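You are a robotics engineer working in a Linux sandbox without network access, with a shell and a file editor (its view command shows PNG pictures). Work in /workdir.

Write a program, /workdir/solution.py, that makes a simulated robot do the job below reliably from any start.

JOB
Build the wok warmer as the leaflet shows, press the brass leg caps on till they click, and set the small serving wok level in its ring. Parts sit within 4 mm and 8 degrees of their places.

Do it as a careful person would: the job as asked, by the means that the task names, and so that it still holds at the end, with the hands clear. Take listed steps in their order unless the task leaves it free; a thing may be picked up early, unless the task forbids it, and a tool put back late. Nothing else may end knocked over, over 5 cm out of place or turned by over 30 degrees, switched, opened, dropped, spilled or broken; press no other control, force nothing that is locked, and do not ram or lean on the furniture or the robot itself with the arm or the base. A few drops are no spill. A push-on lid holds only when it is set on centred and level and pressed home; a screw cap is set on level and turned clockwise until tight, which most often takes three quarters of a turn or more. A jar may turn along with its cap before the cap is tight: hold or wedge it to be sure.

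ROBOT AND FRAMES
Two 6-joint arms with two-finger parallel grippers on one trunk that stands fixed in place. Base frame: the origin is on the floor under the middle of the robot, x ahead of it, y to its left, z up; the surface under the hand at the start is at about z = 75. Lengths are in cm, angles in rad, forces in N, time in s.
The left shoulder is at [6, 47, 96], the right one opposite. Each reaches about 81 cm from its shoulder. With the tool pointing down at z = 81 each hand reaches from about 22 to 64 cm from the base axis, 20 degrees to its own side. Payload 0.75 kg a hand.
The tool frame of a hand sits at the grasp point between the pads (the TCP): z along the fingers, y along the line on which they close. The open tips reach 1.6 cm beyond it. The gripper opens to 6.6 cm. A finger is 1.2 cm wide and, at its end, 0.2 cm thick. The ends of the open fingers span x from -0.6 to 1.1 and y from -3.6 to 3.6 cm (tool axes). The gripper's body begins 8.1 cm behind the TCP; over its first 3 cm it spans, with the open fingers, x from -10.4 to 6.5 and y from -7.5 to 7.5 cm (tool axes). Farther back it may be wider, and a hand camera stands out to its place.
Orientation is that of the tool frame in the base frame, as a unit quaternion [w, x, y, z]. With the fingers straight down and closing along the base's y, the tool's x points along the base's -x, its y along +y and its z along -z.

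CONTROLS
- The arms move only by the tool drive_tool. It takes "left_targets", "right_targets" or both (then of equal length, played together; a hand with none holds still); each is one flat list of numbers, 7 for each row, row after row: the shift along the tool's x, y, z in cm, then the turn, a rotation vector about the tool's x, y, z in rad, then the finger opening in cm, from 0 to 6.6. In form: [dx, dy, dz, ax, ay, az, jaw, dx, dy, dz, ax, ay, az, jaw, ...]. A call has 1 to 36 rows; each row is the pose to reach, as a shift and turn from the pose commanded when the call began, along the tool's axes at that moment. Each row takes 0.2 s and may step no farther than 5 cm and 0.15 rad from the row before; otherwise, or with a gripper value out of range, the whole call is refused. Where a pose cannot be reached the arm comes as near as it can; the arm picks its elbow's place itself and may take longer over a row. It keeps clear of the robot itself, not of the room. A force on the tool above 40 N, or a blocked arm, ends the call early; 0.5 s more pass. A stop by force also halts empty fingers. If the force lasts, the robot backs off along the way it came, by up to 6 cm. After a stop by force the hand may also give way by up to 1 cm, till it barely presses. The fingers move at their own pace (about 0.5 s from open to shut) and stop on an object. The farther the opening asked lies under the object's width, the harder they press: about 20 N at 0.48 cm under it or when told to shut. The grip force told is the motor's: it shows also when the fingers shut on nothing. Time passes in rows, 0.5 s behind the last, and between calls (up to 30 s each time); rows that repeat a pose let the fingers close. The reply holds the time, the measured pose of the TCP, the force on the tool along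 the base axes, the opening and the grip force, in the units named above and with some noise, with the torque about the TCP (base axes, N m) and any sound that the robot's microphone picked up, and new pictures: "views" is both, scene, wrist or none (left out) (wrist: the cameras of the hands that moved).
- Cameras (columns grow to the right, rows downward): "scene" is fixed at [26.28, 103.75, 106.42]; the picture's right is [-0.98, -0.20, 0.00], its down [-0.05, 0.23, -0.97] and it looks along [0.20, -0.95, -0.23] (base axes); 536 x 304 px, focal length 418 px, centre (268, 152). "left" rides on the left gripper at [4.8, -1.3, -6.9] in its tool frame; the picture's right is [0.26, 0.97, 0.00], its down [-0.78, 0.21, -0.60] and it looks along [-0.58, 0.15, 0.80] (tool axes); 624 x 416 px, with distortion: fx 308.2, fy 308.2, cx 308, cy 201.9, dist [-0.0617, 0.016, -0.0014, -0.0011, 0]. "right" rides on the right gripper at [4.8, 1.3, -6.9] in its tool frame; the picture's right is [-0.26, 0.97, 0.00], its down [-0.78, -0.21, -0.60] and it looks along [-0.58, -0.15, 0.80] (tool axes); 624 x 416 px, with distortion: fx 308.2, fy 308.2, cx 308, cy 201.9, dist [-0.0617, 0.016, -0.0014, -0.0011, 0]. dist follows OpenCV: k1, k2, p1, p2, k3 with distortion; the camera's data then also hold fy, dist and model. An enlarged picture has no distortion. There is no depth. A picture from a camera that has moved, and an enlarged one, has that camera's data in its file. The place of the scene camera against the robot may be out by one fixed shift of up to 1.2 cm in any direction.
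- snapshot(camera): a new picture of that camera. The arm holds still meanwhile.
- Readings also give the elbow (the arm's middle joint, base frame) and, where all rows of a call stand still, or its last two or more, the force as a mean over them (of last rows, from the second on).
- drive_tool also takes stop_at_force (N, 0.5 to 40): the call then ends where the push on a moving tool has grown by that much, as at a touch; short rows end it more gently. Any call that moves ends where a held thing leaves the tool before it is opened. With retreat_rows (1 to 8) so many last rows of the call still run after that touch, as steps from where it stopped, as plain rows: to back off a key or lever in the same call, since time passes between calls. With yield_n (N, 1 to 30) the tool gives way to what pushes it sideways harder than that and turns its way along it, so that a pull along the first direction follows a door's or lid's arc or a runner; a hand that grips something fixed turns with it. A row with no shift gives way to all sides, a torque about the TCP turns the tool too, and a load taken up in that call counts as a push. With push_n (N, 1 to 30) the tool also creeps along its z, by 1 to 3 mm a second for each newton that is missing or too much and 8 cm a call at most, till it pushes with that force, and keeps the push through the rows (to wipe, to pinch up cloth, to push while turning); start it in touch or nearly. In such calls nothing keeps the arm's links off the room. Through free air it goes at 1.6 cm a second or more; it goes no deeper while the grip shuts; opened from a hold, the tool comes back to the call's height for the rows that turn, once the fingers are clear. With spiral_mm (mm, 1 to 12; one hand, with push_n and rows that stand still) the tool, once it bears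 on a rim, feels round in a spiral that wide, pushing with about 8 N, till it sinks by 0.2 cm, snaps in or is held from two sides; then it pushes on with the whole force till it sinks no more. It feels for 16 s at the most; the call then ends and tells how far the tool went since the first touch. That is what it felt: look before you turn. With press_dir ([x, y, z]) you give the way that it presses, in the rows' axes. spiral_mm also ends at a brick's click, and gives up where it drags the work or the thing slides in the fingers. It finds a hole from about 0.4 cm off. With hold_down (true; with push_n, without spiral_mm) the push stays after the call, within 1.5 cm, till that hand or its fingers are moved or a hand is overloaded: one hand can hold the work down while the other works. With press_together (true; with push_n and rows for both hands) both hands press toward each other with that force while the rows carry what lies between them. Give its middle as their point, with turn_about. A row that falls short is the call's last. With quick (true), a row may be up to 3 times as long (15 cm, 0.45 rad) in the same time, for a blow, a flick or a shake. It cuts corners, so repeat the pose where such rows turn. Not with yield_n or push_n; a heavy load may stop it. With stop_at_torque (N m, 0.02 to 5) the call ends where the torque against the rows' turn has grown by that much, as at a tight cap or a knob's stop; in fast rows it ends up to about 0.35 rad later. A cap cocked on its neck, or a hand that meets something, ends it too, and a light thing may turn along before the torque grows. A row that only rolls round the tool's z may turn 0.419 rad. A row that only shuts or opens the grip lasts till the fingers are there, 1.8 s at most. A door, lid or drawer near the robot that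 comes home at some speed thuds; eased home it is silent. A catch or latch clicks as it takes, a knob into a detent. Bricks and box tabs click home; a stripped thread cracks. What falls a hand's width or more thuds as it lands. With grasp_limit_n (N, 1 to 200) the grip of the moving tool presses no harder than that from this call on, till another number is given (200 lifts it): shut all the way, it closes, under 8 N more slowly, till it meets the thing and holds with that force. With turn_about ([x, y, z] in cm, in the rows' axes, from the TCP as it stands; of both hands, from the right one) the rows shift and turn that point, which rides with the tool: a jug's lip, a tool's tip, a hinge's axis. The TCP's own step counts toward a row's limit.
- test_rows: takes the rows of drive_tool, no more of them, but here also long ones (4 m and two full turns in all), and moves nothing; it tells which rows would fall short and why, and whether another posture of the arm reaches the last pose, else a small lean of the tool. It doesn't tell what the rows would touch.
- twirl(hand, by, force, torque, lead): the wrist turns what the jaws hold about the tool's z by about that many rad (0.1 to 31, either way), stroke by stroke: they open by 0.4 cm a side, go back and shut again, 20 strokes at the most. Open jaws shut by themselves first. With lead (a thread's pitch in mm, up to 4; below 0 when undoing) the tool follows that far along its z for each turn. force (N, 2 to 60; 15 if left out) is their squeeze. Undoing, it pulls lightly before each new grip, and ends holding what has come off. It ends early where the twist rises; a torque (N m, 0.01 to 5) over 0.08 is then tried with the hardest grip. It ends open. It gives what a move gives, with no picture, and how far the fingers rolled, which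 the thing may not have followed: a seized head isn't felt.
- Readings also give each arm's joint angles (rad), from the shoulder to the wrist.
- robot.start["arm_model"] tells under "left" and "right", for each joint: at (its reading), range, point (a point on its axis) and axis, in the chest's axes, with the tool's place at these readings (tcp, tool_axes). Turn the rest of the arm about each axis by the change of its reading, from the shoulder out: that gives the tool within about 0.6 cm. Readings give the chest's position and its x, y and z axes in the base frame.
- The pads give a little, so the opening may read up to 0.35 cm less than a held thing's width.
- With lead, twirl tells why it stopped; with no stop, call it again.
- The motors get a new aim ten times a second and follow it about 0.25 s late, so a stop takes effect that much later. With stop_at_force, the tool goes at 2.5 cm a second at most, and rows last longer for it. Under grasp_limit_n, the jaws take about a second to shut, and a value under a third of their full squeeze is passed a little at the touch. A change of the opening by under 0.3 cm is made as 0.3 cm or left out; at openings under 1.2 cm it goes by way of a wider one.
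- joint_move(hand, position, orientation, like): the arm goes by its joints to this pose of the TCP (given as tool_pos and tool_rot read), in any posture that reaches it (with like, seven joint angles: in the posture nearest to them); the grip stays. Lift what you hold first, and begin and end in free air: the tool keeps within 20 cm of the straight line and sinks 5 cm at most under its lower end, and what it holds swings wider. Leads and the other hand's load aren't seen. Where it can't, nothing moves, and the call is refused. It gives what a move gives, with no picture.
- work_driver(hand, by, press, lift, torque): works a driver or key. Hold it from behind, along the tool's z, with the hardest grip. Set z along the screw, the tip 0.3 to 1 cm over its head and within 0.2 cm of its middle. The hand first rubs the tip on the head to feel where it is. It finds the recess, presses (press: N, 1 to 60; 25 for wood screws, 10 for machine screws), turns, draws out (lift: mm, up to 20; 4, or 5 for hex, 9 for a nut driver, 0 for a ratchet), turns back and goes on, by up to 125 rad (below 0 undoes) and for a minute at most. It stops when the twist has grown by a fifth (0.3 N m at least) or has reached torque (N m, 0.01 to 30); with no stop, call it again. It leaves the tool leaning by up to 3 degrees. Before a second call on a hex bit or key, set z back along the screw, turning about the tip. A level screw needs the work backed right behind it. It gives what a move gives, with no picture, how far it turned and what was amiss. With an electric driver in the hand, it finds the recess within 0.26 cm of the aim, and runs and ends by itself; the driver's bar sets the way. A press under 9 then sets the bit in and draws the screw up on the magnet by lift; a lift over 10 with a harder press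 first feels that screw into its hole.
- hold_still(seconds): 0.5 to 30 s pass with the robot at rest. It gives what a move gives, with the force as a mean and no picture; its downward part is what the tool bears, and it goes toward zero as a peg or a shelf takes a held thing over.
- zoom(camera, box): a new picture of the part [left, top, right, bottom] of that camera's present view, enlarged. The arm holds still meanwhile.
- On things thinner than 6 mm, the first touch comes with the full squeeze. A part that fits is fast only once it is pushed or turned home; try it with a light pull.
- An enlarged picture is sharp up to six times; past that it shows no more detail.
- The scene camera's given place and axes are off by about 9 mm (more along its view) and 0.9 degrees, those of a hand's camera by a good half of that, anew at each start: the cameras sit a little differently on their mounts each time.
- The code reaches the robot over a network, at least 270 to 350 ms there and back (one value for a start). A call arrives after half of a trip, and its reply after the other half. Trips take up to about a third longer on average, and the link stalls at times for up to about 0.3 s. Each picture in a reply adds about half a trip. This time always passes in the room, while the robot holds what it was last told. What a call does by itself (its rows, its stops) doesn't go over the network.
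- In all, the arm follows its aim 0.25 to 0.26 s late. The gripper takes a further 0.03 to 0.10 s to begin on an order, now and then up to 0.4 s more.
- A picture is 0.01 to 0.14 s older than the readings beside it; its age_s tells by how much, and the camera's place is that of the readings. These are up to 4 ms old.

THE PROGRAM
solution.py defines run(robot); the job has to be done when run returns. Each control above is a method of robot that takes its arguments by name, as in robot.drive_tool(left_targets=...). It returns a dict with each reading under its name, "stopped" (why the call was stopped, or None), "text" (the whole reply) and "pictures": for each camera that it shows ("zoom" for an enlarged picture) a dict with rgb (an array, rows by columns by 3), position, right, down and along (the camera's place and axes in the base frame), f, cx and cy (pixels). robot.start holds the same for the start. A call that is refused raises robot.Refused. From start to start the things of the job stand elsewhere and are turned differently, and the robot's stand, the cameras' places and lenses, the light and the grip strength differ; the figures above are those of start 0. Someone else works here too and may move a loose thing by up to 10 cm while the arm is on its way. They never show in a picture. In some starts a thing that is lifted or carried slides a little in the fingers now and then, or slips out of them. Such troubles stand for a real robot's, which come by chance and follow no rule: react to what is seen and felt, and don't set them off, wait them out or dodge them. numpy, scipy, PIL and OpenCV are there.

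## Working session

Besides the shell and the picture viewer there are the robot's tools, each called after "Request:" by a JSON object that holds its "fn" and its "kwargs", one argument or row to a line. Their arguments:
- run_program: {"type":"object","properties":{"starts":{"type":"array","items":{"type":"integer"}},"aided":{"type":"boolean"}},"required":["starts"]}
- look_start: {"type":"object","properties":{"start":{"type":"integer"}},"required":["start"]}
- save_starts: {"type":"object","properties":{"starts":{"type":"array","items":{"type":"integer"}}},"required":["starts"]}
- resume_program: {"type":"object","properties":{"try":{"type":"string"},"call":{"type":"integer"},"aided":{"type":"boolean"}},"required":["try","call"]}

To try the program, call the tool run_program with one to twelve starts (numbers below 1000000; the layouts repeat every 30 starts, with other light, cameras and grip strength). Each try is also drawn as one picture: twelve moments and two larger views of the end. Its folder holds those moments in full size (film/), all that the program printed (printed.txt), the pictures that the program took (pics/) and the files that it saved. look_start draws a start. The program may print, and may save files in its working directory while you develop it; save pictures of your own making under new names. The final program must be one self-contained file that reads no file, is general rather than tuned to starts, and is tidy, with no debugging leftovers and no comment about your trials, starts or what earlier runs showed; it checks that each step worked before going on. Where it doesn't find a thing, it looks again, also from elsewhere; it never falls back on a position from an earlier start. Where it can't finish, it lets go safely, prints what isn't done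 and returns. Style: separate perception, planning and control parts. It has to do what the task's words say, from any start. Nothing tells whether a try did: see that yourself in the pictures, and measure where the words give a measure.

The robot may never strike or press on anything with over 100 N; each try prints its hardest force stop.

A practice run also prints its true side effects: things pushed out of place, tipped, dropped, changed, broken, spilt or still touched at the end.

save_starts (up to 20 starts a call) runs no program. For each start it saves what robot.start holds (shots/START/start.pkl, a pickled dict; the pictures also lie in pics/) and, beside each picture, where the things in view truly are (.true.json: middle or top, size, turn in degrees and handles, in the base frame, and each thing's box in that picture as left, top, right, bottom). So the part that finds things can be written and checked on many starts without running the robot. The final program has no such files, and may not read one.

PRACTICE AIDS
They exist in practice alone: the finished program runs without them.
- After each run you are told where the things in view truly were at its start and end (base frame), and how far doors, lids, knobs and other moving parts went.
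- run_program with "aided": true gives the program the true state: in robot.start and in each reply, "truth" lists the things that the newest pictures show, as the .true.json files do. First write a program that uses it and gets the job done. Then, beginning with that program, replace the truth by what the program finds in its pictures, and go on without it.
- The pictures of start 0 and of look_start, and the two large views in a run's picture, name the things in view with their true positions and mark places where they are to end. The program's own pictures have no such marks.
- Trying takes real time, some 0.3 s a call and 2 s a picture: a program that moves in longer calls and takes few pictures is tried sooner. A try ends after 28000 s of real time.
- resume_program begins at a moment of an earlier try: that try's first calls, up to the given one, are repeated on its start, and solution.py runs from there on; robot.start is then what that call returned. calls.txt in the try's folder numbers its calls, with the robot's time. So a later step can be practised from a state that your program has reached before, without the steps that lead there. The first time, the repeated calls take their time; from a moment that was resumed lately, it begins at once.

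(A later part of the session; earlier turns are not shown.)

```bash
cd /workdir && ls src dev && wc -l src/*.py && cat src/00_header.py src/10_geometry.py
```

```text
dev:
a.txt
a2.py
a3.py
a4.py
a5.py
a6.py
a7.py
a8.py
a9.py
b.txt
c1.py
cal19.py
cal_006_start19.pkl
cap1.py
cap2.py
carve.npy
carve.py
ctl1.py
data.py
e1.py
e2.py
e3.py
e4.py
e5.py
e6.py
ed.py
exp_base.py
g1.py
g2.py
g3.py
gv.py
h1.py
hdr.py
kin0.py
layouts.py
lib.py
mask_left.png
mask_right.png
mk.py
mk.sh
pl1.py
pl2.py
plot.py
reach.py
rect8.py
s1.py
shape_cap.pkl
shape_collar.pkl
shape_holder.pkl
shape_leg.pkl
shape_plate.pkl
sheet.py
sv.py
sv_a.txt
sv_b.txt
sw1.py
sw2.py
sw3.py
t1.py
t2.py
t3.py
tail.py
tune.py
tune2.py
tune3.py
v1.py
v2.py
v3.py
v4.py
v5.py
v6.py
v7.py
vis0.py
world_0.pkl
world_1.pkl
world_11.pkl
world_18.pkl
world_2.pkl
world_21.pkl
world_25.pkl
world_26.pkl
world_27.pkl
world_28.pkl
world_6.pkl
world_9.pkl

src:
00_header.py
10_geometry.py
20_kinematics.py
30_solids.py
40_shapes.py
50_vision.py
52_search.py
55_calibration.py
60_control.py
70_world.py
72_grips.py
74_planner.py
75_scout.py
76_inspector.py
80_worker.py
90_job.py
    10 src/00_header.py
   150 src/10_geometry.py
   115 src/20_kinematics.py
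   123 src/30_solids.py
   235 src/40_shapes.py
   178 src/50_vision.py
    37 src/52_search.py
   141 src/55_calibration.py
   172 src/60_control.py
   194 src/70_world.py
    99 src/72_grips.py
   176 src/74_planner.py
   175 src/75_scout.py
   106 src/76_inspector.py
   186 src/80_worker.py
    90 src/90_job.py
  2187 total
"""Builds the wok warmer as its leaflet shows, presses the leg caps on and sets the wok in its ring."""

from dataclasses import dataclass
from functools import cached_property
from itertools import islice

import cv2
import numpy as np
from scipy.spatial import ConvexHull, cKDTree
from scipy.spatial.transform import Rotation
# ----------------------------------------------------------------------------
# Geometry: poses are 4 x 4 matrices, lengths in cm, angles in rad
# ----------------------------------------------------------------------------

UP = np.array([0.0, 0.0, 1.0])


def unit(v):
    v = np.asarray(v, float)
    return v / (np.linalg.norm(v, axis=-1, keepdims=True) + 1e-12)


def wrap(angle, period=2 * np.pi):
    return (angle + period / 2) % period - period / 2


def heading(angle):
    return np.array([np.cos(angle), np.sin(angle), 0.0])


def azimuth(v):
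    return np.arctan2(v[1], v[0])


def angle_between(a, b):
    return np.arccos(np.clip(unit(a) @ unit(b), -1, 1))


def pose(position=(0, 0, 0), rotation=None):
    T = np.eye(4)
    T[:3, 3] = position
    if rotation is not None:
        T[:3, :3] = rotation
    return T


def shift(x=0.0, y=0.0, z=0.0):
    return pose((x, y, z))


def turn(vector):
    return pose(rotation=cv2.Rodrigues(np.asarray(vector, float))[0])


def turn_x(a):
    c, s = np.cos(a), np.sin(a)
    return np.array([[1, 0, 0, 0], [0, c, -s, 0], [0, s, c, 0], [0, 0, 0, 1.0]])


def turn_y(a):
    c, s = np.cos(a), np.sin(a)
    return np.array([[c, 0, s, 0], [0, 1, 0, 0], [-s, 0, c, 0], [0, 0, 0, 1.0]])


def turn_z(a):
    c, s = np.cos(a), np.sin(a)
    return np.array([[c, -s, 0, 0], [s, c, 0, 0], [0, 0, 1, 0], [0, 0, 0, 1.0]])


def rotation_vector(T):
    return Rotation.from_matrix(T[:3, :3]).as_rotvec()


def inverse(T):
    return pose(-T[:3, :3].T @ T[:3, 3], T[:3, :3].T)


def apply(T, points):
    """The points moved by a pose, or by each of an array of poses."""
    return np.asarray(points) @ np.swapaxes(T[..., :3, :3], -1, -2) + (T[:3, 3] if T.ndim == 2 else T[..., None, :3, 3])


def twisted(T, twist):
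    """T shifted by twist[:3] and turned about its own origin by twist[3:], in base axes."""
    return pose(T[:3, 3] + twist[:3], turn(twist[3:])[:3, :3] @ T[:3, :3])


def difference(T, origin):
    """The twist that takes `origin` to T."""
    return np.r_[T[:3, 3] - origin[:3, 3], rotation_vector(T @ inverse(origin))]


def level_distance(a, b):
    return np.linalg.norm(np.asarray(a)[..., :2] - np.asarray(b)[..., :2], axis=-1)


def turns_about_z(count):
    return np.array([turn_z(2 * np.pi * k / count) for k in range(count)])


def raised(T, height):
    return shift(z=height) @ T


def frame(position, z_axis, x_hint=(1.0, 0.0, 0.0)):
    """The pose with this z axis whose x axis lies nearest to the hint."""
    z = unit(z_axis)
    y = np.cross(z, x_hint)
    y = unit(y if np.linalg.norm(y) > 1e-6 else np.cross(z, (0.0, 1.0, 0.0)))
    return pose(position, np.stack([np.cross(y, z), y, z], 1))


def tilt_of(T):
    return angle_between(T[:3, 2], UP)


def yaw_of(T):
    return azimuth(T[:3, 0])


def tool_pose(position, facing, pitch=0.0):
    """A hand that points down, its camera looking toward `facing`, its tips swung ahead by `pitch`."""
    return pose(position) @ turn_z(facing) @ turn_y(np.pi - pitch)


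def transfer(origin, point):
    """The matrix that restates a twist about `origin` as one about `point`."""
    A = np.eye(6)
    A[:3, 3:] = np.cross(np.eye(3), np.asarray(point) - origin).T
    return A


def freedom(shifts, turns, axes=np.eye(4), pivot=None, origin=None):
    """Six twists of one standard deviation each, along and about `axes`; the turns go about `pivot`."""
    A = np.kron(np.eye(2), axes[:3, :3]) * np.r_[np.broadcast_to(shifts, 3), np.broadcast_to(turns, 3)]
    return A if pivot is None else transfer(pivot, origin) @ A


def circle(radius, count, centre=(0.0, 0.0, 0.0)):
    """Points of a level circle, with their tangents and outward normals."""
    angles = (np.arange(count) + 0.5) * 2 * np.pi / count
    outward = np.stack([np.cos(angles), np.sin(angles), 0 * angles], 1)
    return centre + radius * outward, np.cross(UP, outward), outward


def segment(a, b, count):
    """Points of a straight line, with their tangents."""
    a, b = np.asarray(a, float), np.asarray(b, float)
    return a + (b - a) * ((np.arange(count) + 0.5) / count)[:, None], np.tile(unit(b - a), (count, 1))


def grid(*axes):
    return np.stack(np.meshgrid(*axes, indexing="ij"), -1).reshape(-1, len(axes)).astype(float)


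def straight(A, B, step=1.5):
    """Poses from A (left out) to B along a line."""
    twist = difference(B, A)
    count = int(np.ceil(max(np.linalg.norm(twist[:3]) / step, np.linalg.norm(twist[3:]) / 0.08, 1e-6)))
    return np.array([twisted(A, twist * (k + 1) / count) for k in range(count)])
```

```bash
cd /workdir && cat src/40_shapes.py src/50_vision.py
```

```text
# ----------------------------------------------------------------------------
# The parts' shapes. Each has its origin in the middle of its underside, z up
# ----------------------------------------------------------------------------

# Directions in (log red, log green, log blue) in which a material differs from its surroundings.
ANY = np.zeros(3)
DARK = -np.ones(3) / 3
BRASS = np.array([0.8, 0.0, -0.8])
BLUE = np.array([-0.6, 0.0, 0.6])
GREEN = np.array([-1.0, 1.0, 0.0])
WOOD = np.array([1.0, 0.0, -1.0])


def edges(points, tangents, outward, tint):
    """Rows of 12 numbers: points of an edge, its direction, its outer side and the tint of its inner side."""
    return np.hstack([points, tangents, *(np.broadcast_to(a, points.shape) for a in (outward, tint))])


class Shape:
    """A rigid thing as cameras and hands meet it."""

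    def __init__(self, name, solids, tint):
        self.name, self.solids, self.tint = name, solids, tint
        self.cloud = np.vstack([apply(place, solid.surface(0.45)) for place, solid in solids])
        self.height = self.cloud[:, 2].max()
        self.middle = np.array([0.0, 0.0, self.height / 2])
        self.size = np.linalg.norm(self.cloud - self.middle, axis=1).max()
        self.spacing = 0.1 + self.size / 25
        self.faint = 0.1 if tint.any() else 0.04  # a contrast that only half counts as an edge of it

    def resting(self, turned):
        """The shape turned like this, lying on z = 0 with its middle over the origin."""
        middle = apply(turned, self.middle)
        return shift(-middle[0], -middle[1], -apply(turned, self.cloud)[:, 2].min()) @ turned

    def lying(self, count=12):
        return [self.resting(turn_z(2 * np.pi * k / count) @ turn_x(np.pi / 2)) for k in range(count)]

    def standing(self):
        return [np.eye(4)]

    def restings(self):
        """All ways in which it may come to rest."""
        return self.standing() + [self.resting(turn_x(np.pi))] + self.lying()


class Turned(Shape):
    def __init__(self, name, tint, *profile):
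        self.body = Lathe(*profile)
        self.radius = self.body.starts[:, 0].max()
        super().__init__(name, [(np.eye(4), self.body)], tint)

    def outline(self, eye):
        points, tangents, normals, contour = self.body.outline(eye, self.spacing)
        return edges(points, tangents, normals, contour[:, None] * self.tint)


class Cell(Turned):
    DOT = 0.86

    def outline(self, eye):
        dot = edges(*circle(self.DOT, 16, (0, 0, self.height)), -BLUE)
        return np.vstack([super().outline(eye), dot[:len(dot) * int(eye[2] > self.height)]])


class Ring(Turned):
    HOLE = 0.42

    def standing(self):
        """Flat, or on battens."""
        return [shift(z=z) @ turn_z(a) for z in (0, 1.2) for a in np.arange(4) * np.pi / 8]

    restings = standing

    def outline(self, eye):
        face = self.height if eye[2] > self.height else 0.0
        holes = [edges(*circle(self.HOLE, 14, (x, y, face)), ANY) for x, y in Base.SOCKETS]
        return np.vstack([super().outline(eye), *holes])


class Wok(Turned):
    """The handles lie along x."""

    HANDLE = np.array([[7.7, -2.2, 5.3], [10.55, -2.2, 6.0], [11.05, -1.7, 6.0],
                       [11.05, 1.7, 6.0], [10.55, 2.2, 6.0], [7.7, 2.2, 5.3]])
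    WIRE = 0.23

    def standing(self):
        return [turn_z(a) for a in np.arange(10) * np.pi / 10]

    restings = standing

    def outline(self, eye):
        found = []
        for side in (-1, 1):
            for a, b in zip(self.HANDLE[:-1] * (side, 1, 1), self.HANDLE[1:] * (side, 1, 1)):
                points, tangents = segment(a, b, int(np.linalg.norm(b - a) / 0.4))
                across = unit(np.cross(tangents, eye - points))
                found += [edges(points + s * self.WIRE * across, tangents, s * across, ANY) for s in (-1, 1)]
        wires = np.vstack(found)
        return np.vstack([super().outline(eye), wires[~self.body.hides(eye, wires[:, :3])]])


class Plate(Shape):
    """It stands in the x-z plane."""

    HALF_WIDTH, HALF_THICK, HEIGHT, CORNER, HOLE = 3.5, 0.15, 5.6, 0.35, 0.3
    HOLES = grid((-2.0, 0.0, 2.0), (2.0, 3.6))

    def __init__(self):
        body = box((-self.HALF_WIDTH, self.HALF_WIDTH), (-self.HALF_THICK, self.HALF_THICK), (0, self.HEIGHT))
        super().__init__("wind plate", [(np.eye(4), body)], GREEN)

    def restings(self):
        return self.lying(24)

    def outline(self, eye):
        near = np.array([0.0, np.copysign(self.HALF_THICK, eye[1]), 0.0])
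        corners = np.array([(-1, 0, 0), (1, 0, 0), (1, 0, 1), (-1, 0, 1)]) * (self.HALF_WIDTH, 0, self.HEIGHT)
        found = []
        for a, b in zip(corners, np.roll(corners, -1, 0)):
            points, tangents = segment(a + self.CORNER * unit(b - a), b - self.CORNER * unit(b - a), 18)
            outward = np.cross(tangents[0], (0, 1, 0))
            if outward @ (eye - a) > 0:
                found += [edges(points - near, tangents, outward - unit(near), GREEN),
                          edges(points + near, tangents, outward + unit(near), ANY)]
            else:
                found.append(edges(points + near, tangents, outward, GREEN))
        for x, z in self.HOLES:
            points, tangents, outward = (a[:, [0, 2, 1]] for a in circle(self.HOLE, 10))
            sharp = (outward @ (eye - (x, 0, z)) > 0) & (abs(unit(eye - (x, 0, z))[1]) > 0.6)
            found.append(edges(points + near + (x, 0, z), tangents, outward, -GREEN)[sharp])
        return np.vstack(found)


class Base(Shape):
    """The slots lie toward +x, +y and -x; the side toward -y is open."""

    RADIUS, FLOOR = 9.8, 1.0
    SOCKETS = grid((-5.515, 5.515), (-5.515, 5.515))
    SOCKET = (0.735, 1.125, FLOOR, 2.2)
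    SEAT = (2.921, 3.282, FLOOR, 1.58)
    SLOTS = [turn_z(k * np.pi / 2) @ shift(5.8) @ turn_z(np.pi / 2) for k in range(3)]
    SLOT_LENGTH, SLOT_GAP, SLOT_WIDTH, SLOT_TOP = 3.89, 0.172, 0.534, 1.85

    def __init__(self, detailed=True):
        self.disc = Lathe((0, 0), (self.RADIUS, 0), (self.RADIUS, self.FLOOR), (0, self.FLOOR))
        wall = box((-self.SLOT_LENGTH, self.SLOT_LENGTH), (self.SLOT_GAP, self.SLOT_WIDTH), (self.FLOOR, self.SLOT_TOP))
        solids = [(np.eye(4), self.disc), (np.eye(4), tube(*self.SEAT))]
        solids += [(shift(x, y), tube(*self.SOCKET)) for x, y in self.SOCKETS]
        solids += [(slot @ turn_z(a), wall) for slot in self.SLOTS for a in (0, np.pi)]
        super().__init__("base", solids, DARK)
        found = []
        for centre, (inner, outer, _, top), count in [((0, 0), self.SEAT, 36)] + [(c, self.SOCKET, 14) for c in self.SOCKETS]:
            found += [edges(*circle(outer, count, (*centre, top)), -DARK), edges(*circle(inner, count, (*centre, top)), DARK)]
        for slot in self.SLOTS:
            for offset, tint in ((self.SLOT_WIDTH, -DARK), (self.SLOT_GAP, DARK)):
                for side in (-1, 1):
                    ends = apply(slot, [(x, side * offset, self.SLOT_TOP) for x in (-3.2, 3.2)])
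                    found.append(edges(*segment(*ends, 10), side * slot[:3, 1], tint))
        self.details = np.vstack(found) if detailed else np.zeros((0, 12))

    def outline(self, eye):
        points, tangents, outward = circle(self.RADIUS, 100)
        points[:, 2] = self.FLOOR * (((eye - points) * outward).sum(1) < 0)
        return np.vstack([edges(points, tangents, outward, DARK), self.details])


class Board(Shape):
    """A wooden board with racks on it; its length lies along x."""

    THICKNESS, RACK_TOP = 0.9, 2.1

    def __init__(self, name, length, width, racks):
        self.half = np.array([length, width]) / 2
        super().__init__(name, [(np.eye(4), box((-length / 2, length / 2), (-width / 2, width / 2), (0, self.THICKNESS)))]
                         + racks, WOOD)
        on_edge = (np.abs(self.cloud[:, :2]) > self.half - 0.01).any(1)
        self.cloud = self.cloud[self.cloud[:, 2] > self.THICKNESS + np.where(on_edge, -0.01, 0.01)]
        self.solids, self.faint = racks, 0.03

    def standing(self):
        return [turn_z(a) for a in np.linspace(-0.18, 0.18, 7)]

    def outline(self, eye):
        corners = np.array([(-1, -1, 0), (1, -1, 0), (1, 1, 0), (-1, 1, 0)]) * (*self.half, 0)
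        found = []
        for a, b in zip(corners, np.roll(corners, -1, 0)):
            points, tangents = segment(a, b, 30)
            outward = np.cross(tangents[0], UP)
            found.append(edges(points + UP * self.THICKNESS * (outward @ (eye - a) < 0), tangents, outward, WOOD))
        return np.vstack(found)


class Assembly:
    """Shapes at fixed poses, as one shape for the cameras."""

    def __init__(self, members):
        self.members = members

    def outline(self, eye):
        found = []
        for k, (place, shape) in enumerate(self.members):
            rows = shape.outline(apply(inverse(place), eye))
            rows = edges(apply(place, rows[:, :3]), rows[:, 3:6] @ place[:3, :3].T, rows[:, 6:9] @ place[:3, :3].T, rows[:, 9:])
            others = [solid for T, other in self.members[:k] + self.members[k + 1:] for solid in moved(T, other.solids)]
            found.append(rows[~hidden(others, eye, rows[:, :3])])
        return np.vstack(found)


def rack(half_length, half_width):
    return box((-half_length, half_length), (-half_width, half_width), (Board.THICKNESS, Board.RACK_TOP))


def tube(inner, outer, bottom, top):
    return Lathe((inner, bottom), (outer, bottom), (outer, top), (inner, top))


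BASE = Base()
RIM = Base(detailed=False)
PLATE = Plate()
HOLDER = Turned("burner holder", ANY, (0, 0), (2.75, 0), (2.85, 0.1), (2.85, 2.6), (2.71, 2.6), (2.57, 2.4), (2.57, 0.3), (0, 0.3))
CELL = Cell("fuel cell", BLUE, (0, 0), (2.4, 0), (2.5, 0.1), (2.5, 3.4), (0, 3.4))
COLLAR = Turned("flame collar", BRASS, (2.72, 0), (2.9, 0), (2.9, 1.05), (2.75, 1.2), (1.0, 1.2), (1.0, 0.9), (2.57, 0.9), (2.57, 0.15))
LEG = Turned("leg", ANY, (0, 0), (0.62, 0), (0.7, 0.08), (0.7, 7.8), (0.35, 7.8), (0.35, 9.1), (0.15, 9.4), (0, 9.4))
CAP = Turned("leg cap", BRASS, (0.49, 0), (0.8, 0), (0.8, 1.08), (0.69, 1.24), (0.51, 1.33), (0, 1.35), (0, 1.1), (0.4, 1.1), (0.4, 0.15))
RING = Ring("wok ring", DARK, (5.24, 0), (8.9, 0), (8.9, 0.6), (5.24, 0.6))
WOK = Wok("wok", ANY, (0, 0), (2.85, 0), (5.38, 1.5), (6.65, 3.0), (7.65, 4.5), (8.3, 6.1), (8.03, 6.1), (7.4, 4.55),
          (6.45, 3.1), (5.18, 1.7), (2.85, 0.3), (0, 0.3))

PLATE_RACKS = [shift(5, y, Board.THICKNESS) for y in (-7, 0, 7)]
LEG_RACKS = [shift(14, y, Board.THICKNESS) for y in (-9, -3, 3, 9)]
PARTS_BOARD = Board("parts board", 35, 27, [(shift(*T[:2, 3]), rack(4.0, 0.6)) for T in PLATE_RACKS]
                    + [(T, tube(0.78, 1.15, 0, Board.RACK_TOP - Board.THICKNESS)) for T in LEG_RACKS])
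WOK_BOARD = Board("wok board", 39, 25, [(shift(-10, y), rack(8.9, 0.5)) for y in (-3.2, 3.2)])
# ----------------------------------------------------------------------------
# Vision: pictures, and fitting a shape's edges to them
# ----------------------------------------------------------------------------

class View:
    """A picture with the true pose of its camera and the solids of the hands that may be in the way."""

    def __init__(self, picture, camera, fingers, other_hand, margin):
        self.rgb = picture["rgb"]
        self.size = np.array(self.rgb.shape[1::-1])
        self.focal = picture["f"]
        self.centre = np.array([picture["cx"], picture["cy"]]) - 0.5
        self.distortion = np.array(picture.get("dist", np.zeros(5)), float)
        self.camera, self.fingers, self.other_hand, self.margin = camera, fingers, other_hand, margin
        self.blurs = {}

    def correct(self, change):
        self.camera, self.fingers = change @ self.camera, moved(change, self.fingers)

    @property
    def hands(self):
        return self.fingers + self.other_hand

    @property
    def eye(self):
        return self.camera[:3, 3]

    def colours(self, blur=0.8):
        """Logarithms of red, green and blue."""
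        if blur not in self.blurs:
            self.blurs[blur] = np.log(cv2.GaussianBlur(self.rgb.astype(np.float32), (0, 0), blur) + 20)
        return self.blurs[blur]

    def project(self, points):
        """Pixels of points; those beside or behind the camera land far outside the picture."""
        local = (points - self.eye) @ self.camera[:3, :3]
        depth = np.maximum(local[..., 2], 1e-3)
        x, y = np.clip(local[..., 0] / depth, -1.6, 1.6), np.clip(local[..., 1] / depth, -1.6, 1.6)
        k1, k2, p1, p2, _ = self.distortion
        rr = x * x + y * y
        radial = 1 + rr * (k1 + rr * k2)
        return self.centre + self.focal * np.stack([x * radial + 2 * p1 * x * y + p2 * (rr + 2 * x * x),
                                                    y * radial + p1 * (rr + 2 * y * y) + 2 * p2 * x * y], -1)

    def rays(self, pixels):
        normalised = (np.asarray(pixels, float).reshape(-1, 1, 2) - self.centre) / self.focal
        xy = cv2.undistortPoints(normalised, np.eye(3), self.distortion)[:, 0]
        return unit(np.c_[xy, np.ones(len(xy))] @ self.camera[:3, :3].T)

    def on_level(self, pixels, height):
        rays = self.rays(pixels)
        return self.eye + rays * ((height - self.eye[2]) / np.minimum(rays[:, 2], -0.02))[:, None]

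    def shows(self, points, solids=()):
        pixels = self.project(points)
        seen = ((pixels > 3) & (pixels < self.size - 4)).all(1)
        seen[seen] = ~hidden(self.hands, self.eye, points[seen], self.margin)
        seen[seen] = ~hidden(solids, self.eye, points[seen])
        return seen

    @cached_property
    def free_cells(self):
        """For cells of 4 x 4 pixels, with a border round them, whether no hand covers them."""
        width, height = self.size // 4
        far = self.eye + 45 * self.rays(grid(np.arange(height), np.arange(width))[:, ::-1] * 4 + 1.5)
        covered = hidden(self.hands, self.eye, far, self.margin).reshape(height, width).astype(np.uint8)
        return np.pad(cv2.dilate(covered, np.ones((3, 3))) == 0, 1)

    def is_free(self, pixels):
        cells = np.clip(pixels / 4 + 1, 0, self.size // 4 + 1).astype(int)
        return self.free_cells[cells[..., 1], cells[..., 0]]


def sample(image, pixels):
    """Values of an image at a two-dimensional array of pixels."""
    return cv2.remap(image, pixels.astype(np.float32), None, cv2.INTER_LINEAR, borderMode=cv2.BORDER_REPLICATE)


class Outline:
    """The edge points of a shape at pose T that a view shows, and how they run in its picture."""

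    def __init__(self, shape, T, view, solids=(), cropped=True):
        rows = shape.outline(apply(inverse(T), view.eye))
        self.offered = len(rows)
        if cropped:
            rows = rows[view.shows(apply(T, rows[:, :3]), solids)]
        self.points, self.tints = apply(T, rows[:, :3]), rows[:, 9:]
        tangents, outward = rows[:, 3:6] @ T[:3, :3].T, rows[:, 6:9] @ T[:3, :3].T
        self.pixels = view.project(self.points)
        slopes = np.stack([view.project(self.points + 0.01 * axis) - self.pixels for axis in np.eye(3)], -1) / 0.01
        self.along = unit(np.einsum("nij,nj->ni", slopes, tangents))
        self.across = self.along[:, ::-1] * (1, -1)
        self.across *= np.where(np.einsum("ni,nij,nj->n", self.across, slopes, outward) < 0, -1, 1)[:, None]
        self.gradient = np.einsum("ni,nij->nj", self.across, slopes)


def contrast_of(change, tints):
    """How strongly changes of colour (points, samples, 3) speak for edges with these inner tints."""
    plain = np.hypot(change.mean(-1), 2 * change.std(-1))
    return np.where(tints.any(1)[:, None], np.einsum("nsc,nc->ns", change, tints), plain)


class Matches(Outline):
    """For each visible edge point of a shape, the strongest edges of a view that lie across from it."""

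    STEPS = np.arange(-20, 21)
    KEPT, FAINT = 4, 0.012

    def __init__(self, shape, T, twists, spread, view, solids):
        super().__init__(shape, T, view, solids)
        self.by_twist = np.hstack([self.gradient, np.cross(self.points - T[:3, 3], self.gradient)])
        self.jacobian = self.by_twist @ twists
        self.doubt = spread * np.linalg.norm(self.jacobian, axis=1)
        self.tolerance = np.maximum(0.7, 0.02 * np.linalg.norm(self.gradient, axis=1))
        self.offsets = self.strengths = np.zeros((0, self.KEPT))
        if len(self.points):
            self.search(view)

    def search(self, view):
        step = np.clip((2.5 * self.doubt + 2 * self.tolerance) / 19, 0.5, 4.0)
        blur = 0.8 * 2 ** int(np.log2(max(np.median(step) / 0.7, 1)))
        lines = self.pixels[:, None] + (step[:, None] * self.STEPS)[..., None] * self.across[:, None]
        colours = np.mean([sample(view.colours(blur), lines + k * blur * self.along[:, None]) for k in (-3, -1.5, 0, 1.5, 3)], 0)
        contrast = contrast_of((colours[:, :-2] - colours[:, 2:]) * (blur / 1.6 / step)[:, None, None], self.tints)
        before, middle, after = contrast[:, :-2], contrast[:, 1:-1], contrast[:, 2:]
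        peaks = np.where((middle > before) & (middle >= after), np.maximum(middle, 0), 0)
        exact = self.STEPS[2:-2] + 0.5 * (before - after) / np.minimum(before - 2 * middle + after, -1e-9)
        nearness = np.exp(-0.5 * (step[:, None] * self.STEPS[2:-2] / (2 * self.doubt + 3 * self.tolerance)[:, None]) ** 2)
        best = np.argsort(-peaks * nearness, 1)[:, :self.KEPT]
        peaks = np.take_along_axis(peaks, best, 1)
        self.offsets = np.take_along_axis(np.clip(exact, -20, 20), best, 1) * step[:, None]
        self.strengths = peaks ** 2 / (peaks ** 2 + self.FAINT ** 2) * (0.7 + 0.3 * peaks / (peaks.max(1, keepdims=True) + 1e-9))


@dataclass
class Fit:
    pose: np.ndarray
    support: float  # share of the visible edges that the pictures bear out
    seen: float  # share of the edges that the best view shows
    information: np.ndarray  # about a twist of the pose
    count: int = 1  # of the visible edge points


def best_of(fits):
    return max(fits, key=lambda fit: fit.support + 0.2 * np.log(fit.count))


def fit_shape(shape, views, guess, twists, solids=()):
    """The pose near `guess` at which the shape's edges meet those of the views.

    The columns of `twists` are the ways in which the guess may be off by one standard deviation;
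    `solids` may hide the shape.
    """
    random = np.random.default_rng(0)
    count = twists.shape[1]
    state = np.zeros(count)
    for spread, tries in ((1.0, 40), (0.3, 16), (0.06, 4)):
        T = twisted(guess, twists @ state)
        moves = transfer(guess[:3, 3], T[:3, 3]) @ twists
        matches = [Matches(shape, T, moves, spread, view, solids) for view in views]
        J, doubt, tolerance, offsets, strengths, by_twist = (
            np.concatenate([getattr(m, name) for m in matches])
            for name in ("jacobian", "doubt", "tolerance", "offsets", "strengths", "by_twist"))
        if len(J) < 12:
            return Fit(guess, 0.0, 0.0, np.zeros((6, 6)))
        products = (J[:, :, None] * J[:, None]).reshape(len(J), -1)
        steps = random.normal(size=(tries, count)) * spread * (np.arange(tries) > 0)[:, None]
        for softness in (0.45, 0.35, 0.25, 0.17, 0.1, 0.05, 0.02, 0, 0, 0):
            width = np.hypot(softness * doubt, tolerance)
            closeness = strengths * np.exp(-0.5 * ((offsets - (steps @ J.T)[..., None]) / width[:, None]) ** 2)
            weights = 0.3 * closeness / (closeness.sum(-1, keepdims=True) + 0.3) / width[:, None] ** 2
            normal = (weights.sum(-1) @ products).reshape(-1, count, count) + np.eye(count)
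            steps = np.linalg.solve(normal, ((weights * offsets).sum(-1) @ J - state)[..., None])[..., 0]
        support = closeness.max(-1)
        best = np.argmax(0.3 * support.sum(1) - 0.5 * ((state + steps) ** 2).sum(1))
        state = state + steps[best]
    return Fit(twisted(guess, twists @ state), support[best].mean(), max(len(m.pixels) / m.offered for m in matches),
               by_twist.T @ (weights[best].sum(-1)[:, None] * by_twist), len(J))
```

```bash
cd /workdir && cat src/20_kinematics.py src/30_solids.py src/52_search.py src/55_calibration.py
```

```text
# ----------------------------------------------------------------------------
# Kinematics of one arm, and its calibration
# ----------------------------------------------------------------------------

class Kinematics:
    """Nominal chain of an arm plus the errors found by calibration.

    `errors` holds six joint offsets, a twist of the camera on the hand and a
    twist of the whole arm about the middle of the work area.
    """

    UPPER, ELBOW_OFFSET, FOREARM, HAND = 30.0, 5.955, 30.0, 19.97
    WORK_CENTRE = np.array([42.0, 0.0, 78.0])
    ERROR_SPREAD = np.array([0.02, 0.015, 0.015, 0.05, 0.04, 0.04,
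                             0.4, 0.4, 0.4, 0.012, 0.012, 0.012,
                             0.6, 0.6, 0.6, 0.006, 0.006, 0.006])

    def __init__(self, side, start):
        model = start["arm_model"][side]
        self.sign = 1 if side == "right" else -1
        self.shoulder = np.array(model["point"][1]) + np.round(start["chest position"])
        self.low, self.high = np.delete(np.array(model["range"]), 2, 0).T
        self.side = side
        self.given_mount = inverse(given_tool_pose(start, side)) @ given_camera_pose(start["pictures"][side])
        self.set_errors(np.zeros(18))

    def set_errors(self, errors):
        self.errors = np.array(errors, float)
        self.offsets = self.errors[:6]
        self.mount = twisted(self.given_mount, self.errors[6:12])
        centre = pose(self.WORK_CENTRE)
        self.placing = twisted(centre, self.errors[12:]) @ inverse(centre)

    def links(self, q):
        """The nominal frames behind each of the six joints."""
        s = self.sign
        waist = pose(self.shoulder) @ turn_z(s * q[0])
        upper = waist @ turn_y(q[1])
        fore = upper @ shift(self.ELBOW_OFFSET, 0, self.UPPER) @ turn_y(q[2])
        rolled = fore @ shift(z=self.FOREARM) @ turn_z(s * q[3])
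        bent = rolled @ turn_y(q[4])
        return waist, upper, fore, rolled, bent, bent @ turn_z(s * q[5])

    def forward(self, q):
        return self.links(q)[-1] @ shift(z=self.HAND)

    def jacobian(self, q, point):
        """Motion of a point of the hand and turn of the hand for each joint (6 x 6)."""
        links = self.links(q)
        axes = np.array([T[:3, 1] if k in (1, 2, 4) else self.sign * T[:3, 2] for k, T in enumerate(links)])
        origins = np.array([T[:3, 3] for T in links])
        return np.vstack([np.cross(axes, point - origins).T, axes.T])

    def backward(self, T):
        """Nominal joint angles (elbow up) for tool poses T (..., 4, 4); NaN beyond full stretch."""
        R = T[..., :3, :3]
        wrist = T[..., :3, 3] - self.HAND * R[..., 2] - self.shoulder
        x, y, z = wrist[..., 0], wrist[..., 1], wrist[..., 2]
        upper, crank = np.hypot(self.UPPER, self.ELBOW_OFFSET), np.arctan2(self.ELBOW_OFFSET, self.UPPER)
        cosine = (x * x + y * y + z * z - upper ** 2 - self.FOREARM ** 2) / (2 * upper * self.FOREARM)
        bend = np.arccos(np.where(np.abs(cosine) < 1, cosine, np.nan))
        waist = np.arctan2(y, x)
        lean = (np.arctan2(np.hypot(x, y), z) - crank
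                - np.arctan2(self.FOREARM * np.sin(bend), upper + self.FOREARM * np.cos(bend)))
        cw, sw, cf, sf = np.cos(waist), np.sin(waist), np.cos(lean + bend + crank), np.sin(lean + bend + crank)
        forearm_axes = np.stack([np.stack([cw * cf, sw * cf, -sf], -1), np.stack([-sw, cw, 0 * cw], -1),
                                 np.stack([cw * sf, sw * sf, cf], -1)], -2)
        M = forearm_axes @ R
        return np.stack([self.sign * waist, lean, bend + crank,
                         self.sign * np.arctan2(M[..., 1, 2], M[..., 0, 2]),
                         np.arccos(np.clip(M[..., 2, 2], -1, 1)),
                         self.sign * np.arctan2(M[..., 2, 1], -M[..., 2, 0])], -1)

    def tool(self, q):
        """Where the hand truly is at these joint readings."""
        return self.placing @ self.forward(q + self.offsets)

    def camera(self, q):
        return self.tool(q) @ self.mount

    def joints(self, T):
        """The joint readings at which the hand truly is at T."""
        return self.backward(inverse(self.placing) @ T) - self.offsets

    def joints_of_reply(self, reply):
        """Joint readings, sharpened with the finer reading of the tool's pose."""
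        q = np.delete(reply[self.side + "_joint angles"], 2)
        T = self.forward(q)
        weights = np.repeat([1 / 0.01, 1 / 0.0006], 3)
        A = np.vstack([self.jacobian(q, T[:3, 3]) * weights[:, None], np.eye(6) / 0.0007])
        b = np.r_[difference(given_tool_pose(reply, self.side), T) * weights, np.zeros(6)]
        return q + np.linalg.lstsq(A, b, rcond=None)[0]

    def error_jacobian(self, q, point):
        """Motion of a point that rides with the camera, and its turn, for each of the errors (6 x 18)."""
        tool_axes = np.kron(np.eye(2), self.tool(q)[:3, :3])
        return np.hstack([self.jacobian(q + self.offsets, apply(inverse(self.placing), point)),
                          transfer(self.camera(q)[:3, 3], point) @ tool_axes, transfer(self.WORK_CENTRE, point)])

    def slack(self, T):
        """How far (rad) the poses T are from a joint's end or a singular posture; below 0 is out of reach."""
        q = self.joints(T)
        margins = np.concatenate([q - self.low, self.high - q, q[..., 2:3] - 0.3, q[..., 4:5] - 0.25,
                                  2.2 - np.abs(q[..., 3:4]), 1.45 - np.abs(q[..., :1]), 2.5 - q[..., 2:3]], -1)
        return np.nan_to_num(margins.min(-1), nan=-1.0)


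def given_camera_pose(picture):
    u, _, v = np.linalg.svd(np.array([picture["right"], picture["down"], picture["along"]], float).T)
    return pose(picture["position"], u @ v)


def given_tool_pose(reply, side):
    w, x, y, z = reply[side + "_tool_rot"]
    return pose(reply[side + "_tool_pos"], Rotation.from_quat([x, y, z, w]).as_matrix())
# ----------------------------------------------------------------------------
# Solids: what can be touched, and what hides other things from a camera
# ----------------------------------------------------------------------------

class Hull:
    """The convex solid round some corners."""

    def __init__(self, corners):
        self.corners = np.asarray(corners, float)
        bevels = unit([d for d in grid(*[(-1, 0, 1)] * 3) if 0 < np.abs(d).sum() < 3])
        normals = np.unique(np.vstack([ConvexHull(self.corners).equations[:, :3], bevels]).round(3) + 0.0, axis=0)
        self.normals, self.limits = normals, (self.corners @ normals.T).max(0)

    def distance(self, points):
        return (points @ self.normals.T - self.limits).max(-1)

    def hides(self, eye, points, margin=0.0):
        at_eye = self.normals @ eye - self.limits - margin
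        at_points = points @ self.normals.T - self.limits - margin
        crossing = at_eye / (at_eye - at_points + 1e-12)
        enters = np.where(at_eye > 0, np.where(at_points < 0, crossing, 2.0), 0.0).max(-1)
        leaves = np.where((at_eye <= 0) & (at_points > 0), crossing, 1.0).min(-1)
        return enters < leaves

    def surface(self, spacing):
        low, high = self.corners.min(0), self.corners.max(0)
        points = grid(*[np.linspace(a, b, int((b - a) / spacing) + 2) for a, b in zip(low, high)])
        return points[np.abs(self.distance(points)) < 0.01]


def box(x, y, z):
    return Hull(grid(x, y, z))


class Lathe:
    """A solid turned about z from a closed profile of (radius, height), listed anticlockwise."""

    def __init__(self, *profile):
        self.starts = np.array(profile, float)
        self.steps = np.roll(self.starts, -1, 0) - self.starts
        self.normals = unit(self.steps[:, ::-1] * (1, -1))

    def hides(self, eye, points, margin=0.0):
        rays = unit(eye - points)
        (r, z), (dr, dz) = self.starts.T, self.steps.T
        reach, slope = dz * r + dr * (points[:, 2:] - z), dr * rays[:, 2:]
        a = dz ** 2 * (rays[:, :2] ** 2).sum(1, keepdims=True) - slope ** 2
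        b = dz ** 2 * (points[:, :2] * rays[:, :2]).sum(1, keepdims=True) - reach * slope
        c = dz ** 2 * (points[:, :2] ** 2).sum(1, keepdims=True) - reach ** 2
        root = np.sqrt(np.maximum(b * b - a * c, 0))
        t = np.stack([-b - root, -b + root]) / np.where(np.abs(a) < 1e-12, 1e-12, a)
        hits = points[:, None] + t[..., None] * rays[:, None]
        offsets = np.stack([np.hypot(hits[..., 0], hits[..., 1]), hits[..., 2]], -1) - self.starts
        along = (offsets * self.steps).sum(-1) / (self.steps ** 2).sum(-1)
        on_face = (np.abs((offsets * self.normals).sum(-1)) < 1e-3) & (along >= 0) & (along <= 1)
        return (on_face & (t > 0.04) & (t < np.linalg.norm(eye - points, axis=1)[:, None])).any((0, 2))

    def surface(self, spacing):
        rings = [start + step * k for start, step in zip(self.starts, self.steps)
                 for k in np.linspace(0, 1, int(np.linalg.norm(step) / spacing) + 1, endpoint=False)]
        return np.vstack([circle(r, int(2 * np.pi * r / spacing) + 4, (0, 0, z))[0] for r, z in rings])

    def outline(self, eye, spacing):
        """Creases and contours as (points, tangents, outward normals, whether it is a contour)."""
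        found = []
        for k, ((r, z), (dr, dz), after) in enumerate(zip(self.starts, self.steps, self.normals)):
            before = self.normals[k - 1]
            if r > 0:
                points, tangents, outward = circle(r, max(int(2 * np.pi * r / spacing), 14), (0, 0, z))
                first, second = (n[0] * outward + n[1] * UP for n in (before, after))
                front = [((eye - points) * n).sum(1) > 0 for n in (first, second)]
                convex = before[0] * after[1] - before[1] * after[0] > 0
                contour = (front[0] != front[1]) & convex
                keep = contour | (front[0] & front[1] & (before @ after < 0.85))
                found.append([a[keep] for a in (points, tangents, unit(first + second), contour)])
            lever = after[0] * np.hypot(eye[0], eye[1])
            height = after @ (r, z - eye[2])
            if abs(height) < abs(lever) and r + dr / 2 > 0 and after[0] > 0:
                count = int(np.hypot(dr, dz) / spacing) + 1
                for side in (-1, 1):
                    outward = heading(azimuth(eye) + side * np.arccos(height / lever))
                    ends = r * outward + z * UP, (r + dr) * outward + (z + dz) * UP
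                    found.append([*segment(*ends, count), np.tile(after[0] * outward + after[1] * UP, (count, 1)),
                                  np.ones(count, bool)])
        points, tangents, normals, contour = (np.concatenate(a) for a in zip(*found))
        seen = ~self.hides(eye, points + 0.02 * normals)
        return points[seen], tangents[seen], normals[seen], contour[seen]


class Hand:
    """The gripper's shape in its tool frame. The middle of the fingertips is not quite on the tool's axis."""

    TIP_X, TIP_Z, WIDEST = 0.35, 1.63, 6.6
    FINGER = Hull(np.vstack([grid((-0.17, 0.87), (-0.07, 0.08), (TIP_Z,)), grid((-2.9, 2.0), (0.45, 2.2), (-3.3,)),
                             grid((-3.2, 3.0), (0.6, 2.7), (-4.8,)), grid((-2.2, 2.2), (0.6, 3.0), (-7.4,))]))
    BODY = (box((-2.2, 2.2), (-7.6, 7.6), (-9.9, -7.3)), box((-2.6, 2.6), (-2.6, 2.6), (-22.0, -9.9)),
            box((-10.5, -2.0), (-3.2, 3.2), (-13.6, -9.4)))
    CAMERA = box((2.0, 6.7), (-2.6, 2.6), (-9.4, -6.9))
    MIRROR = np.diag([1.0, -1.0, 1.0, 1.0])

    @classmethod
    def fingers(cls, opening):
        return [(side @ shift(y=opening / 2), cls.FINGER) for side in (np.eye(4), cls.MIRROR)]

    @classmethod
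    def solids(cls, opening):
        return cls.fingers(opening) + [(np.eye(4), hull) for hull in (*cls.BODY, cls.CAMERA)]

    @classmethod
    def corners(cls, opening):
        return np.vstack([apply(place, hull.corners) for place, hull in cls.solids(opening)])


def moved(T, solids):
    return [(T @ place, solid) for place, solid in solids]


def hidden(solids, eye, points, margin=0.0):
    result = np.zeros(len(points), bool)
    for place, solid in solids:
        back = inverse(place)
        result |= solid.hides(apply(back, eye), apply(back, points), margin)
    return result
# ----------------------------------------------------------------------------
# Perception: sweeping a shape over the table to find where it may lie
# ----------------------------------------------------------------------------

def sweep(shape, resting, views, places, cell):
    """How well the views bear out the shape, lying as `resting` on each of the places; from 0 to about 1."""
    total, weight = np.zeros(len(places)), np.full(len(places), 0.6)
    tiles = np.unique(places[:, :2] // 10, axis=0, return_inverse=True)[1].ravel()
    for view in views:
        blur = max(1.3, 5 * cell)
        slopes = [cv2.Sobel(view.colours(blur), -1, *order, scale=-blur / 8) for order in ((1, 0), (0, 1))]
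        centres = view.project(places + apply(resting, shape.middle))
        in_view = (np.abs(centres - view.size / 2) < view.size / 2 + 6 * shape.size).all(1)
        for tile in np.unique(tiles[in_view]):
            here = np.flatnonzero(tiles == tile)
            middle = places[here].mean(0)
            outline = Outline(shape, pose(middle) @ resting, view, cropped=False)
            some = slice(None, None, outline.offered // 36 + 1)
            pixels = view.project(outline.points[some, None] + (places[here] - middle))
            rightward, downward = (sample(slope, pixels) for slope in slopes)
            across, along = (contrast_of(rightward * way[some, None, :1] + downward * way[some, None, 1:], outline.tints[some])
                             for way in (outline.across, outline.along))
            clear = (across - np.abs(along)) / (np.abs(across) + np.abs(along) + shape.faint)
            shown = view.is_free(pixels)
            nearness = 25 / max(np.linalg.norm(middle - view.eye), 20)
            total[here] += nearness * (clear * shown).mean(0)
            weight[here] += nearness * shown.mean(0)
    return total / weight


def peaks(places, scores, apart, count):
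    """Indices of the best places that lie at least this far apart."""
    found, scores = [], scores.copy()
    while len(found) < count and scores.max() > 0:
        found.append(scores.argmax())
        scores[np.linalg.norm(places - places[found[-1]], axis=1) < apart] = 0
    return found
# ----------------------------------------------------------------------------
# Perception: finding the base, and calibrating both arms on it
# ----------------------------------------------------------------------------

TABLE = 75.0


class Map:
    """A level patch of the work area as a picture from above."""

    def __init__(self, x_range, y_range, cell):
        self.cell = cell
        xs, ys = np.arange(*x_range, cell), np.arange(*y_range, cell)
        self.xy = grid(xs, ys).reshape(len(xs), len(ys), 2)

    def points(self, height):
        return np.dstack([self.xy, np.full(self.xy.shape[:2], height)])

    def read(self, view, height):
        """The view's colours at this height, and where the view shows them."""
        pixels = view.project(self.points(height))
        return sample(view.colours(), pixels), view.is_free(pixels)

    def annulus(self, inner, outer):
        reach = np.arange(-int(outer / self.cell), int(outer / self.cell) + 1) * self.cell
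        radii = np.hypot(reach[:, None], reach)
        return ((radii >= inner) & (radii <= outer)).astype(np.float32)

    def mean(self, values, valid, kernel):
        """Means of the valid values under a kernel, and the share of it that they fill."""
        total, count = (cv2.filter2D(a.astype(np.float32), -1, kernel, borderType=cv2.BORDER_CONSTANT)
                        for a in (values * valid, valid))
        return total / np.maximum(count, 0.5), count / kernel.sum()

    def peaks(self, score, apart, count, least):
        score, found = score.copy(), []
        while len(found) < count and score.max() > least:
            found.append(self.xy.reshape(-1, 2)[score.argmax()])
            score[np.linalg.norm(self.xy - found[-1], axis=-1) < apart] = -np.inf
        return found


def on_table(x, y, yaw=0.0, height=0.0):
    return shift(x, y, TABLE + height) @ turn_z(yaw)


def levelled(T):
    return on_table(*T[:2, 3], yaw_of(T))


def quarter_turns(T):
    return [T @ turn_z(k * np.pi / 2) for k in range(4)]


def open_side(view, assembly, T):
    """The quarter turn of the base at T that the view bears out best."""
    return best_of([fit_shape(assembly, [view], turned, freedom(0.05, 0.01)) for turned in quarter_turns(T)])


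def find_base(view, assembly, tilt=0.05):
    """Fits of the base to the dark discs anywhere in a view whose camera may be turned wrong by `tilt`."""
    area = Map((15, 80), (-35, 50), 0.4)
    colours, valid = area.read(view, TABLE + 1)
    brightness = colours.mean(-1)
    disc, filled = area.mean(brightness, valid, area.annulus(0, 8.5))
    around, _ = area.mean(brightness, valid, area.annulus(11, 13))
    fits = []
    for x, y in area.peaks((around - disc) * (filled > 0.6), 10, 3, 0.2):
        T = on_table(x, y)
        T = fit_shape(RIM, [view], T, freedom(0.5, 0) + freedom((0, 0, 25 * tilt), (tilt, tilt, 0))).pose
        doubt = freedom((0.2, 0.2, 0.3), (tilt / 2, tilt / 2, 0.1))
        T = best_of([fit_shape(assembly, [view], T @ turn_z(a), doubt) for a in np.arange(7) * np.pi / 14]).pose
        fits.append(open_side(view, assembly, T))
    return fits


class Calibration:
    """Fits the errors of both arms to all that their cameras have seen of the base.

    The unknowns are 18 errors for each arm and x, y and yaw of each place that the base has had.
    """

    UNMODELLED = np.array([0.03, 0.03, 0.03, 0.0015, 0.0015, 0.0015])

    def __init__(self, chains):
        self.chains = list(chains)
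        self.state = np.zeros(36)
        self.prior = np.tile(1 / Kinematics.ERROR_SPREAD, 2)
        self.covariance = np.diag(self.prior ** -2.0)
        self.sightings = []

    def base_pose(self, index=None):
        index = len(self.state) - 3 if index is None else index
        return on_table(*self.state[index:index + 3])

    def new_place(self, T):
        self.state = np.r_[self.state, T[:2, 3], yaw_of(T)]
        self.prior = np.r_[self.prior, np.zeros(3)]
        self.covariance = np.pad(self.covariance, (0, 3))

    def jacobian(self, chain, q, index):
        J = np.zeros((6, len(self.state)))
        first = 18 * self.chains.index(chain)
        J[:, first:first + 18] = chain.error_jacobian(q, self.base_pose(index)[:3, 3])
        J[[0, 1, 5], index + np.arange(3)] = -1
        return J

    def doubt(self, chain, q):
        """Twists by which the base may seem to be off in a picture taken at these joint readings."""
        J = self.jacobian(chain, q, len(self.state) - 3)
        return np.linalg.cholesky(J @ self.covariance @ J.T + np.diag(9 * self.UNMODELLED ** 2))

    def add(self, chain, q, fit):
        """Takes in a sighting. One that the errors can't explain means that the base has moved."""
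        if any(sighting[0] is chain for sighting in self.sightings):
            seen = min(quarter_turns(fit.pose), key=lambda T: abs(difference(T, self.base_pose())[5]))
            surprise = np.linalg.norm(np.linalg.solve(self.doubt(chain, q), difference(seen, self.base_pose())))
        else:
            surprise = np.inf
        if surprise > 6:
            seen = fit.pose
            self.new_place(seen)
        spread = np.linalg.inv(fit.information + 1e-3 * np.eye(6)) + np.diag(self.UNMODELLED ** 2)
        whitening = np.linalg.inv(np.linalg.cholesky(spread))
        self.sightings.append((chain, q, inverse(chain.camera(q)) @ seen, whitening, len(self.state) - 3))
        self.solve()
        return surprise

    def solve(self):
        for round_ in range(5):
            rows, misses = [np.diag(self.prior)], [self.prior * self.state]
            for chain, q, seen, whitening, index in self.sightings:
                miss = whitening @ difference(chain.camera(q) @ seen, self.base_pose(index))
                weight = (1 + (round_ > 1) * (miss @ miss) / 16) ** -0.5
                rows.append(weight * whitening @ self.jacobian(chain, q, index))
                misses.append(weight * miss)
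            A = np.vstack(rows)
            self.covariance = np.linalg.inv(A.T @ A)
            self.state = self.state - self.covariance @ A.T @ np.concatenate(misses)
            for k, chain in enumerate(self.chains):
                chain.set_errors(self.state[18 * k:18 * k + 18])
```

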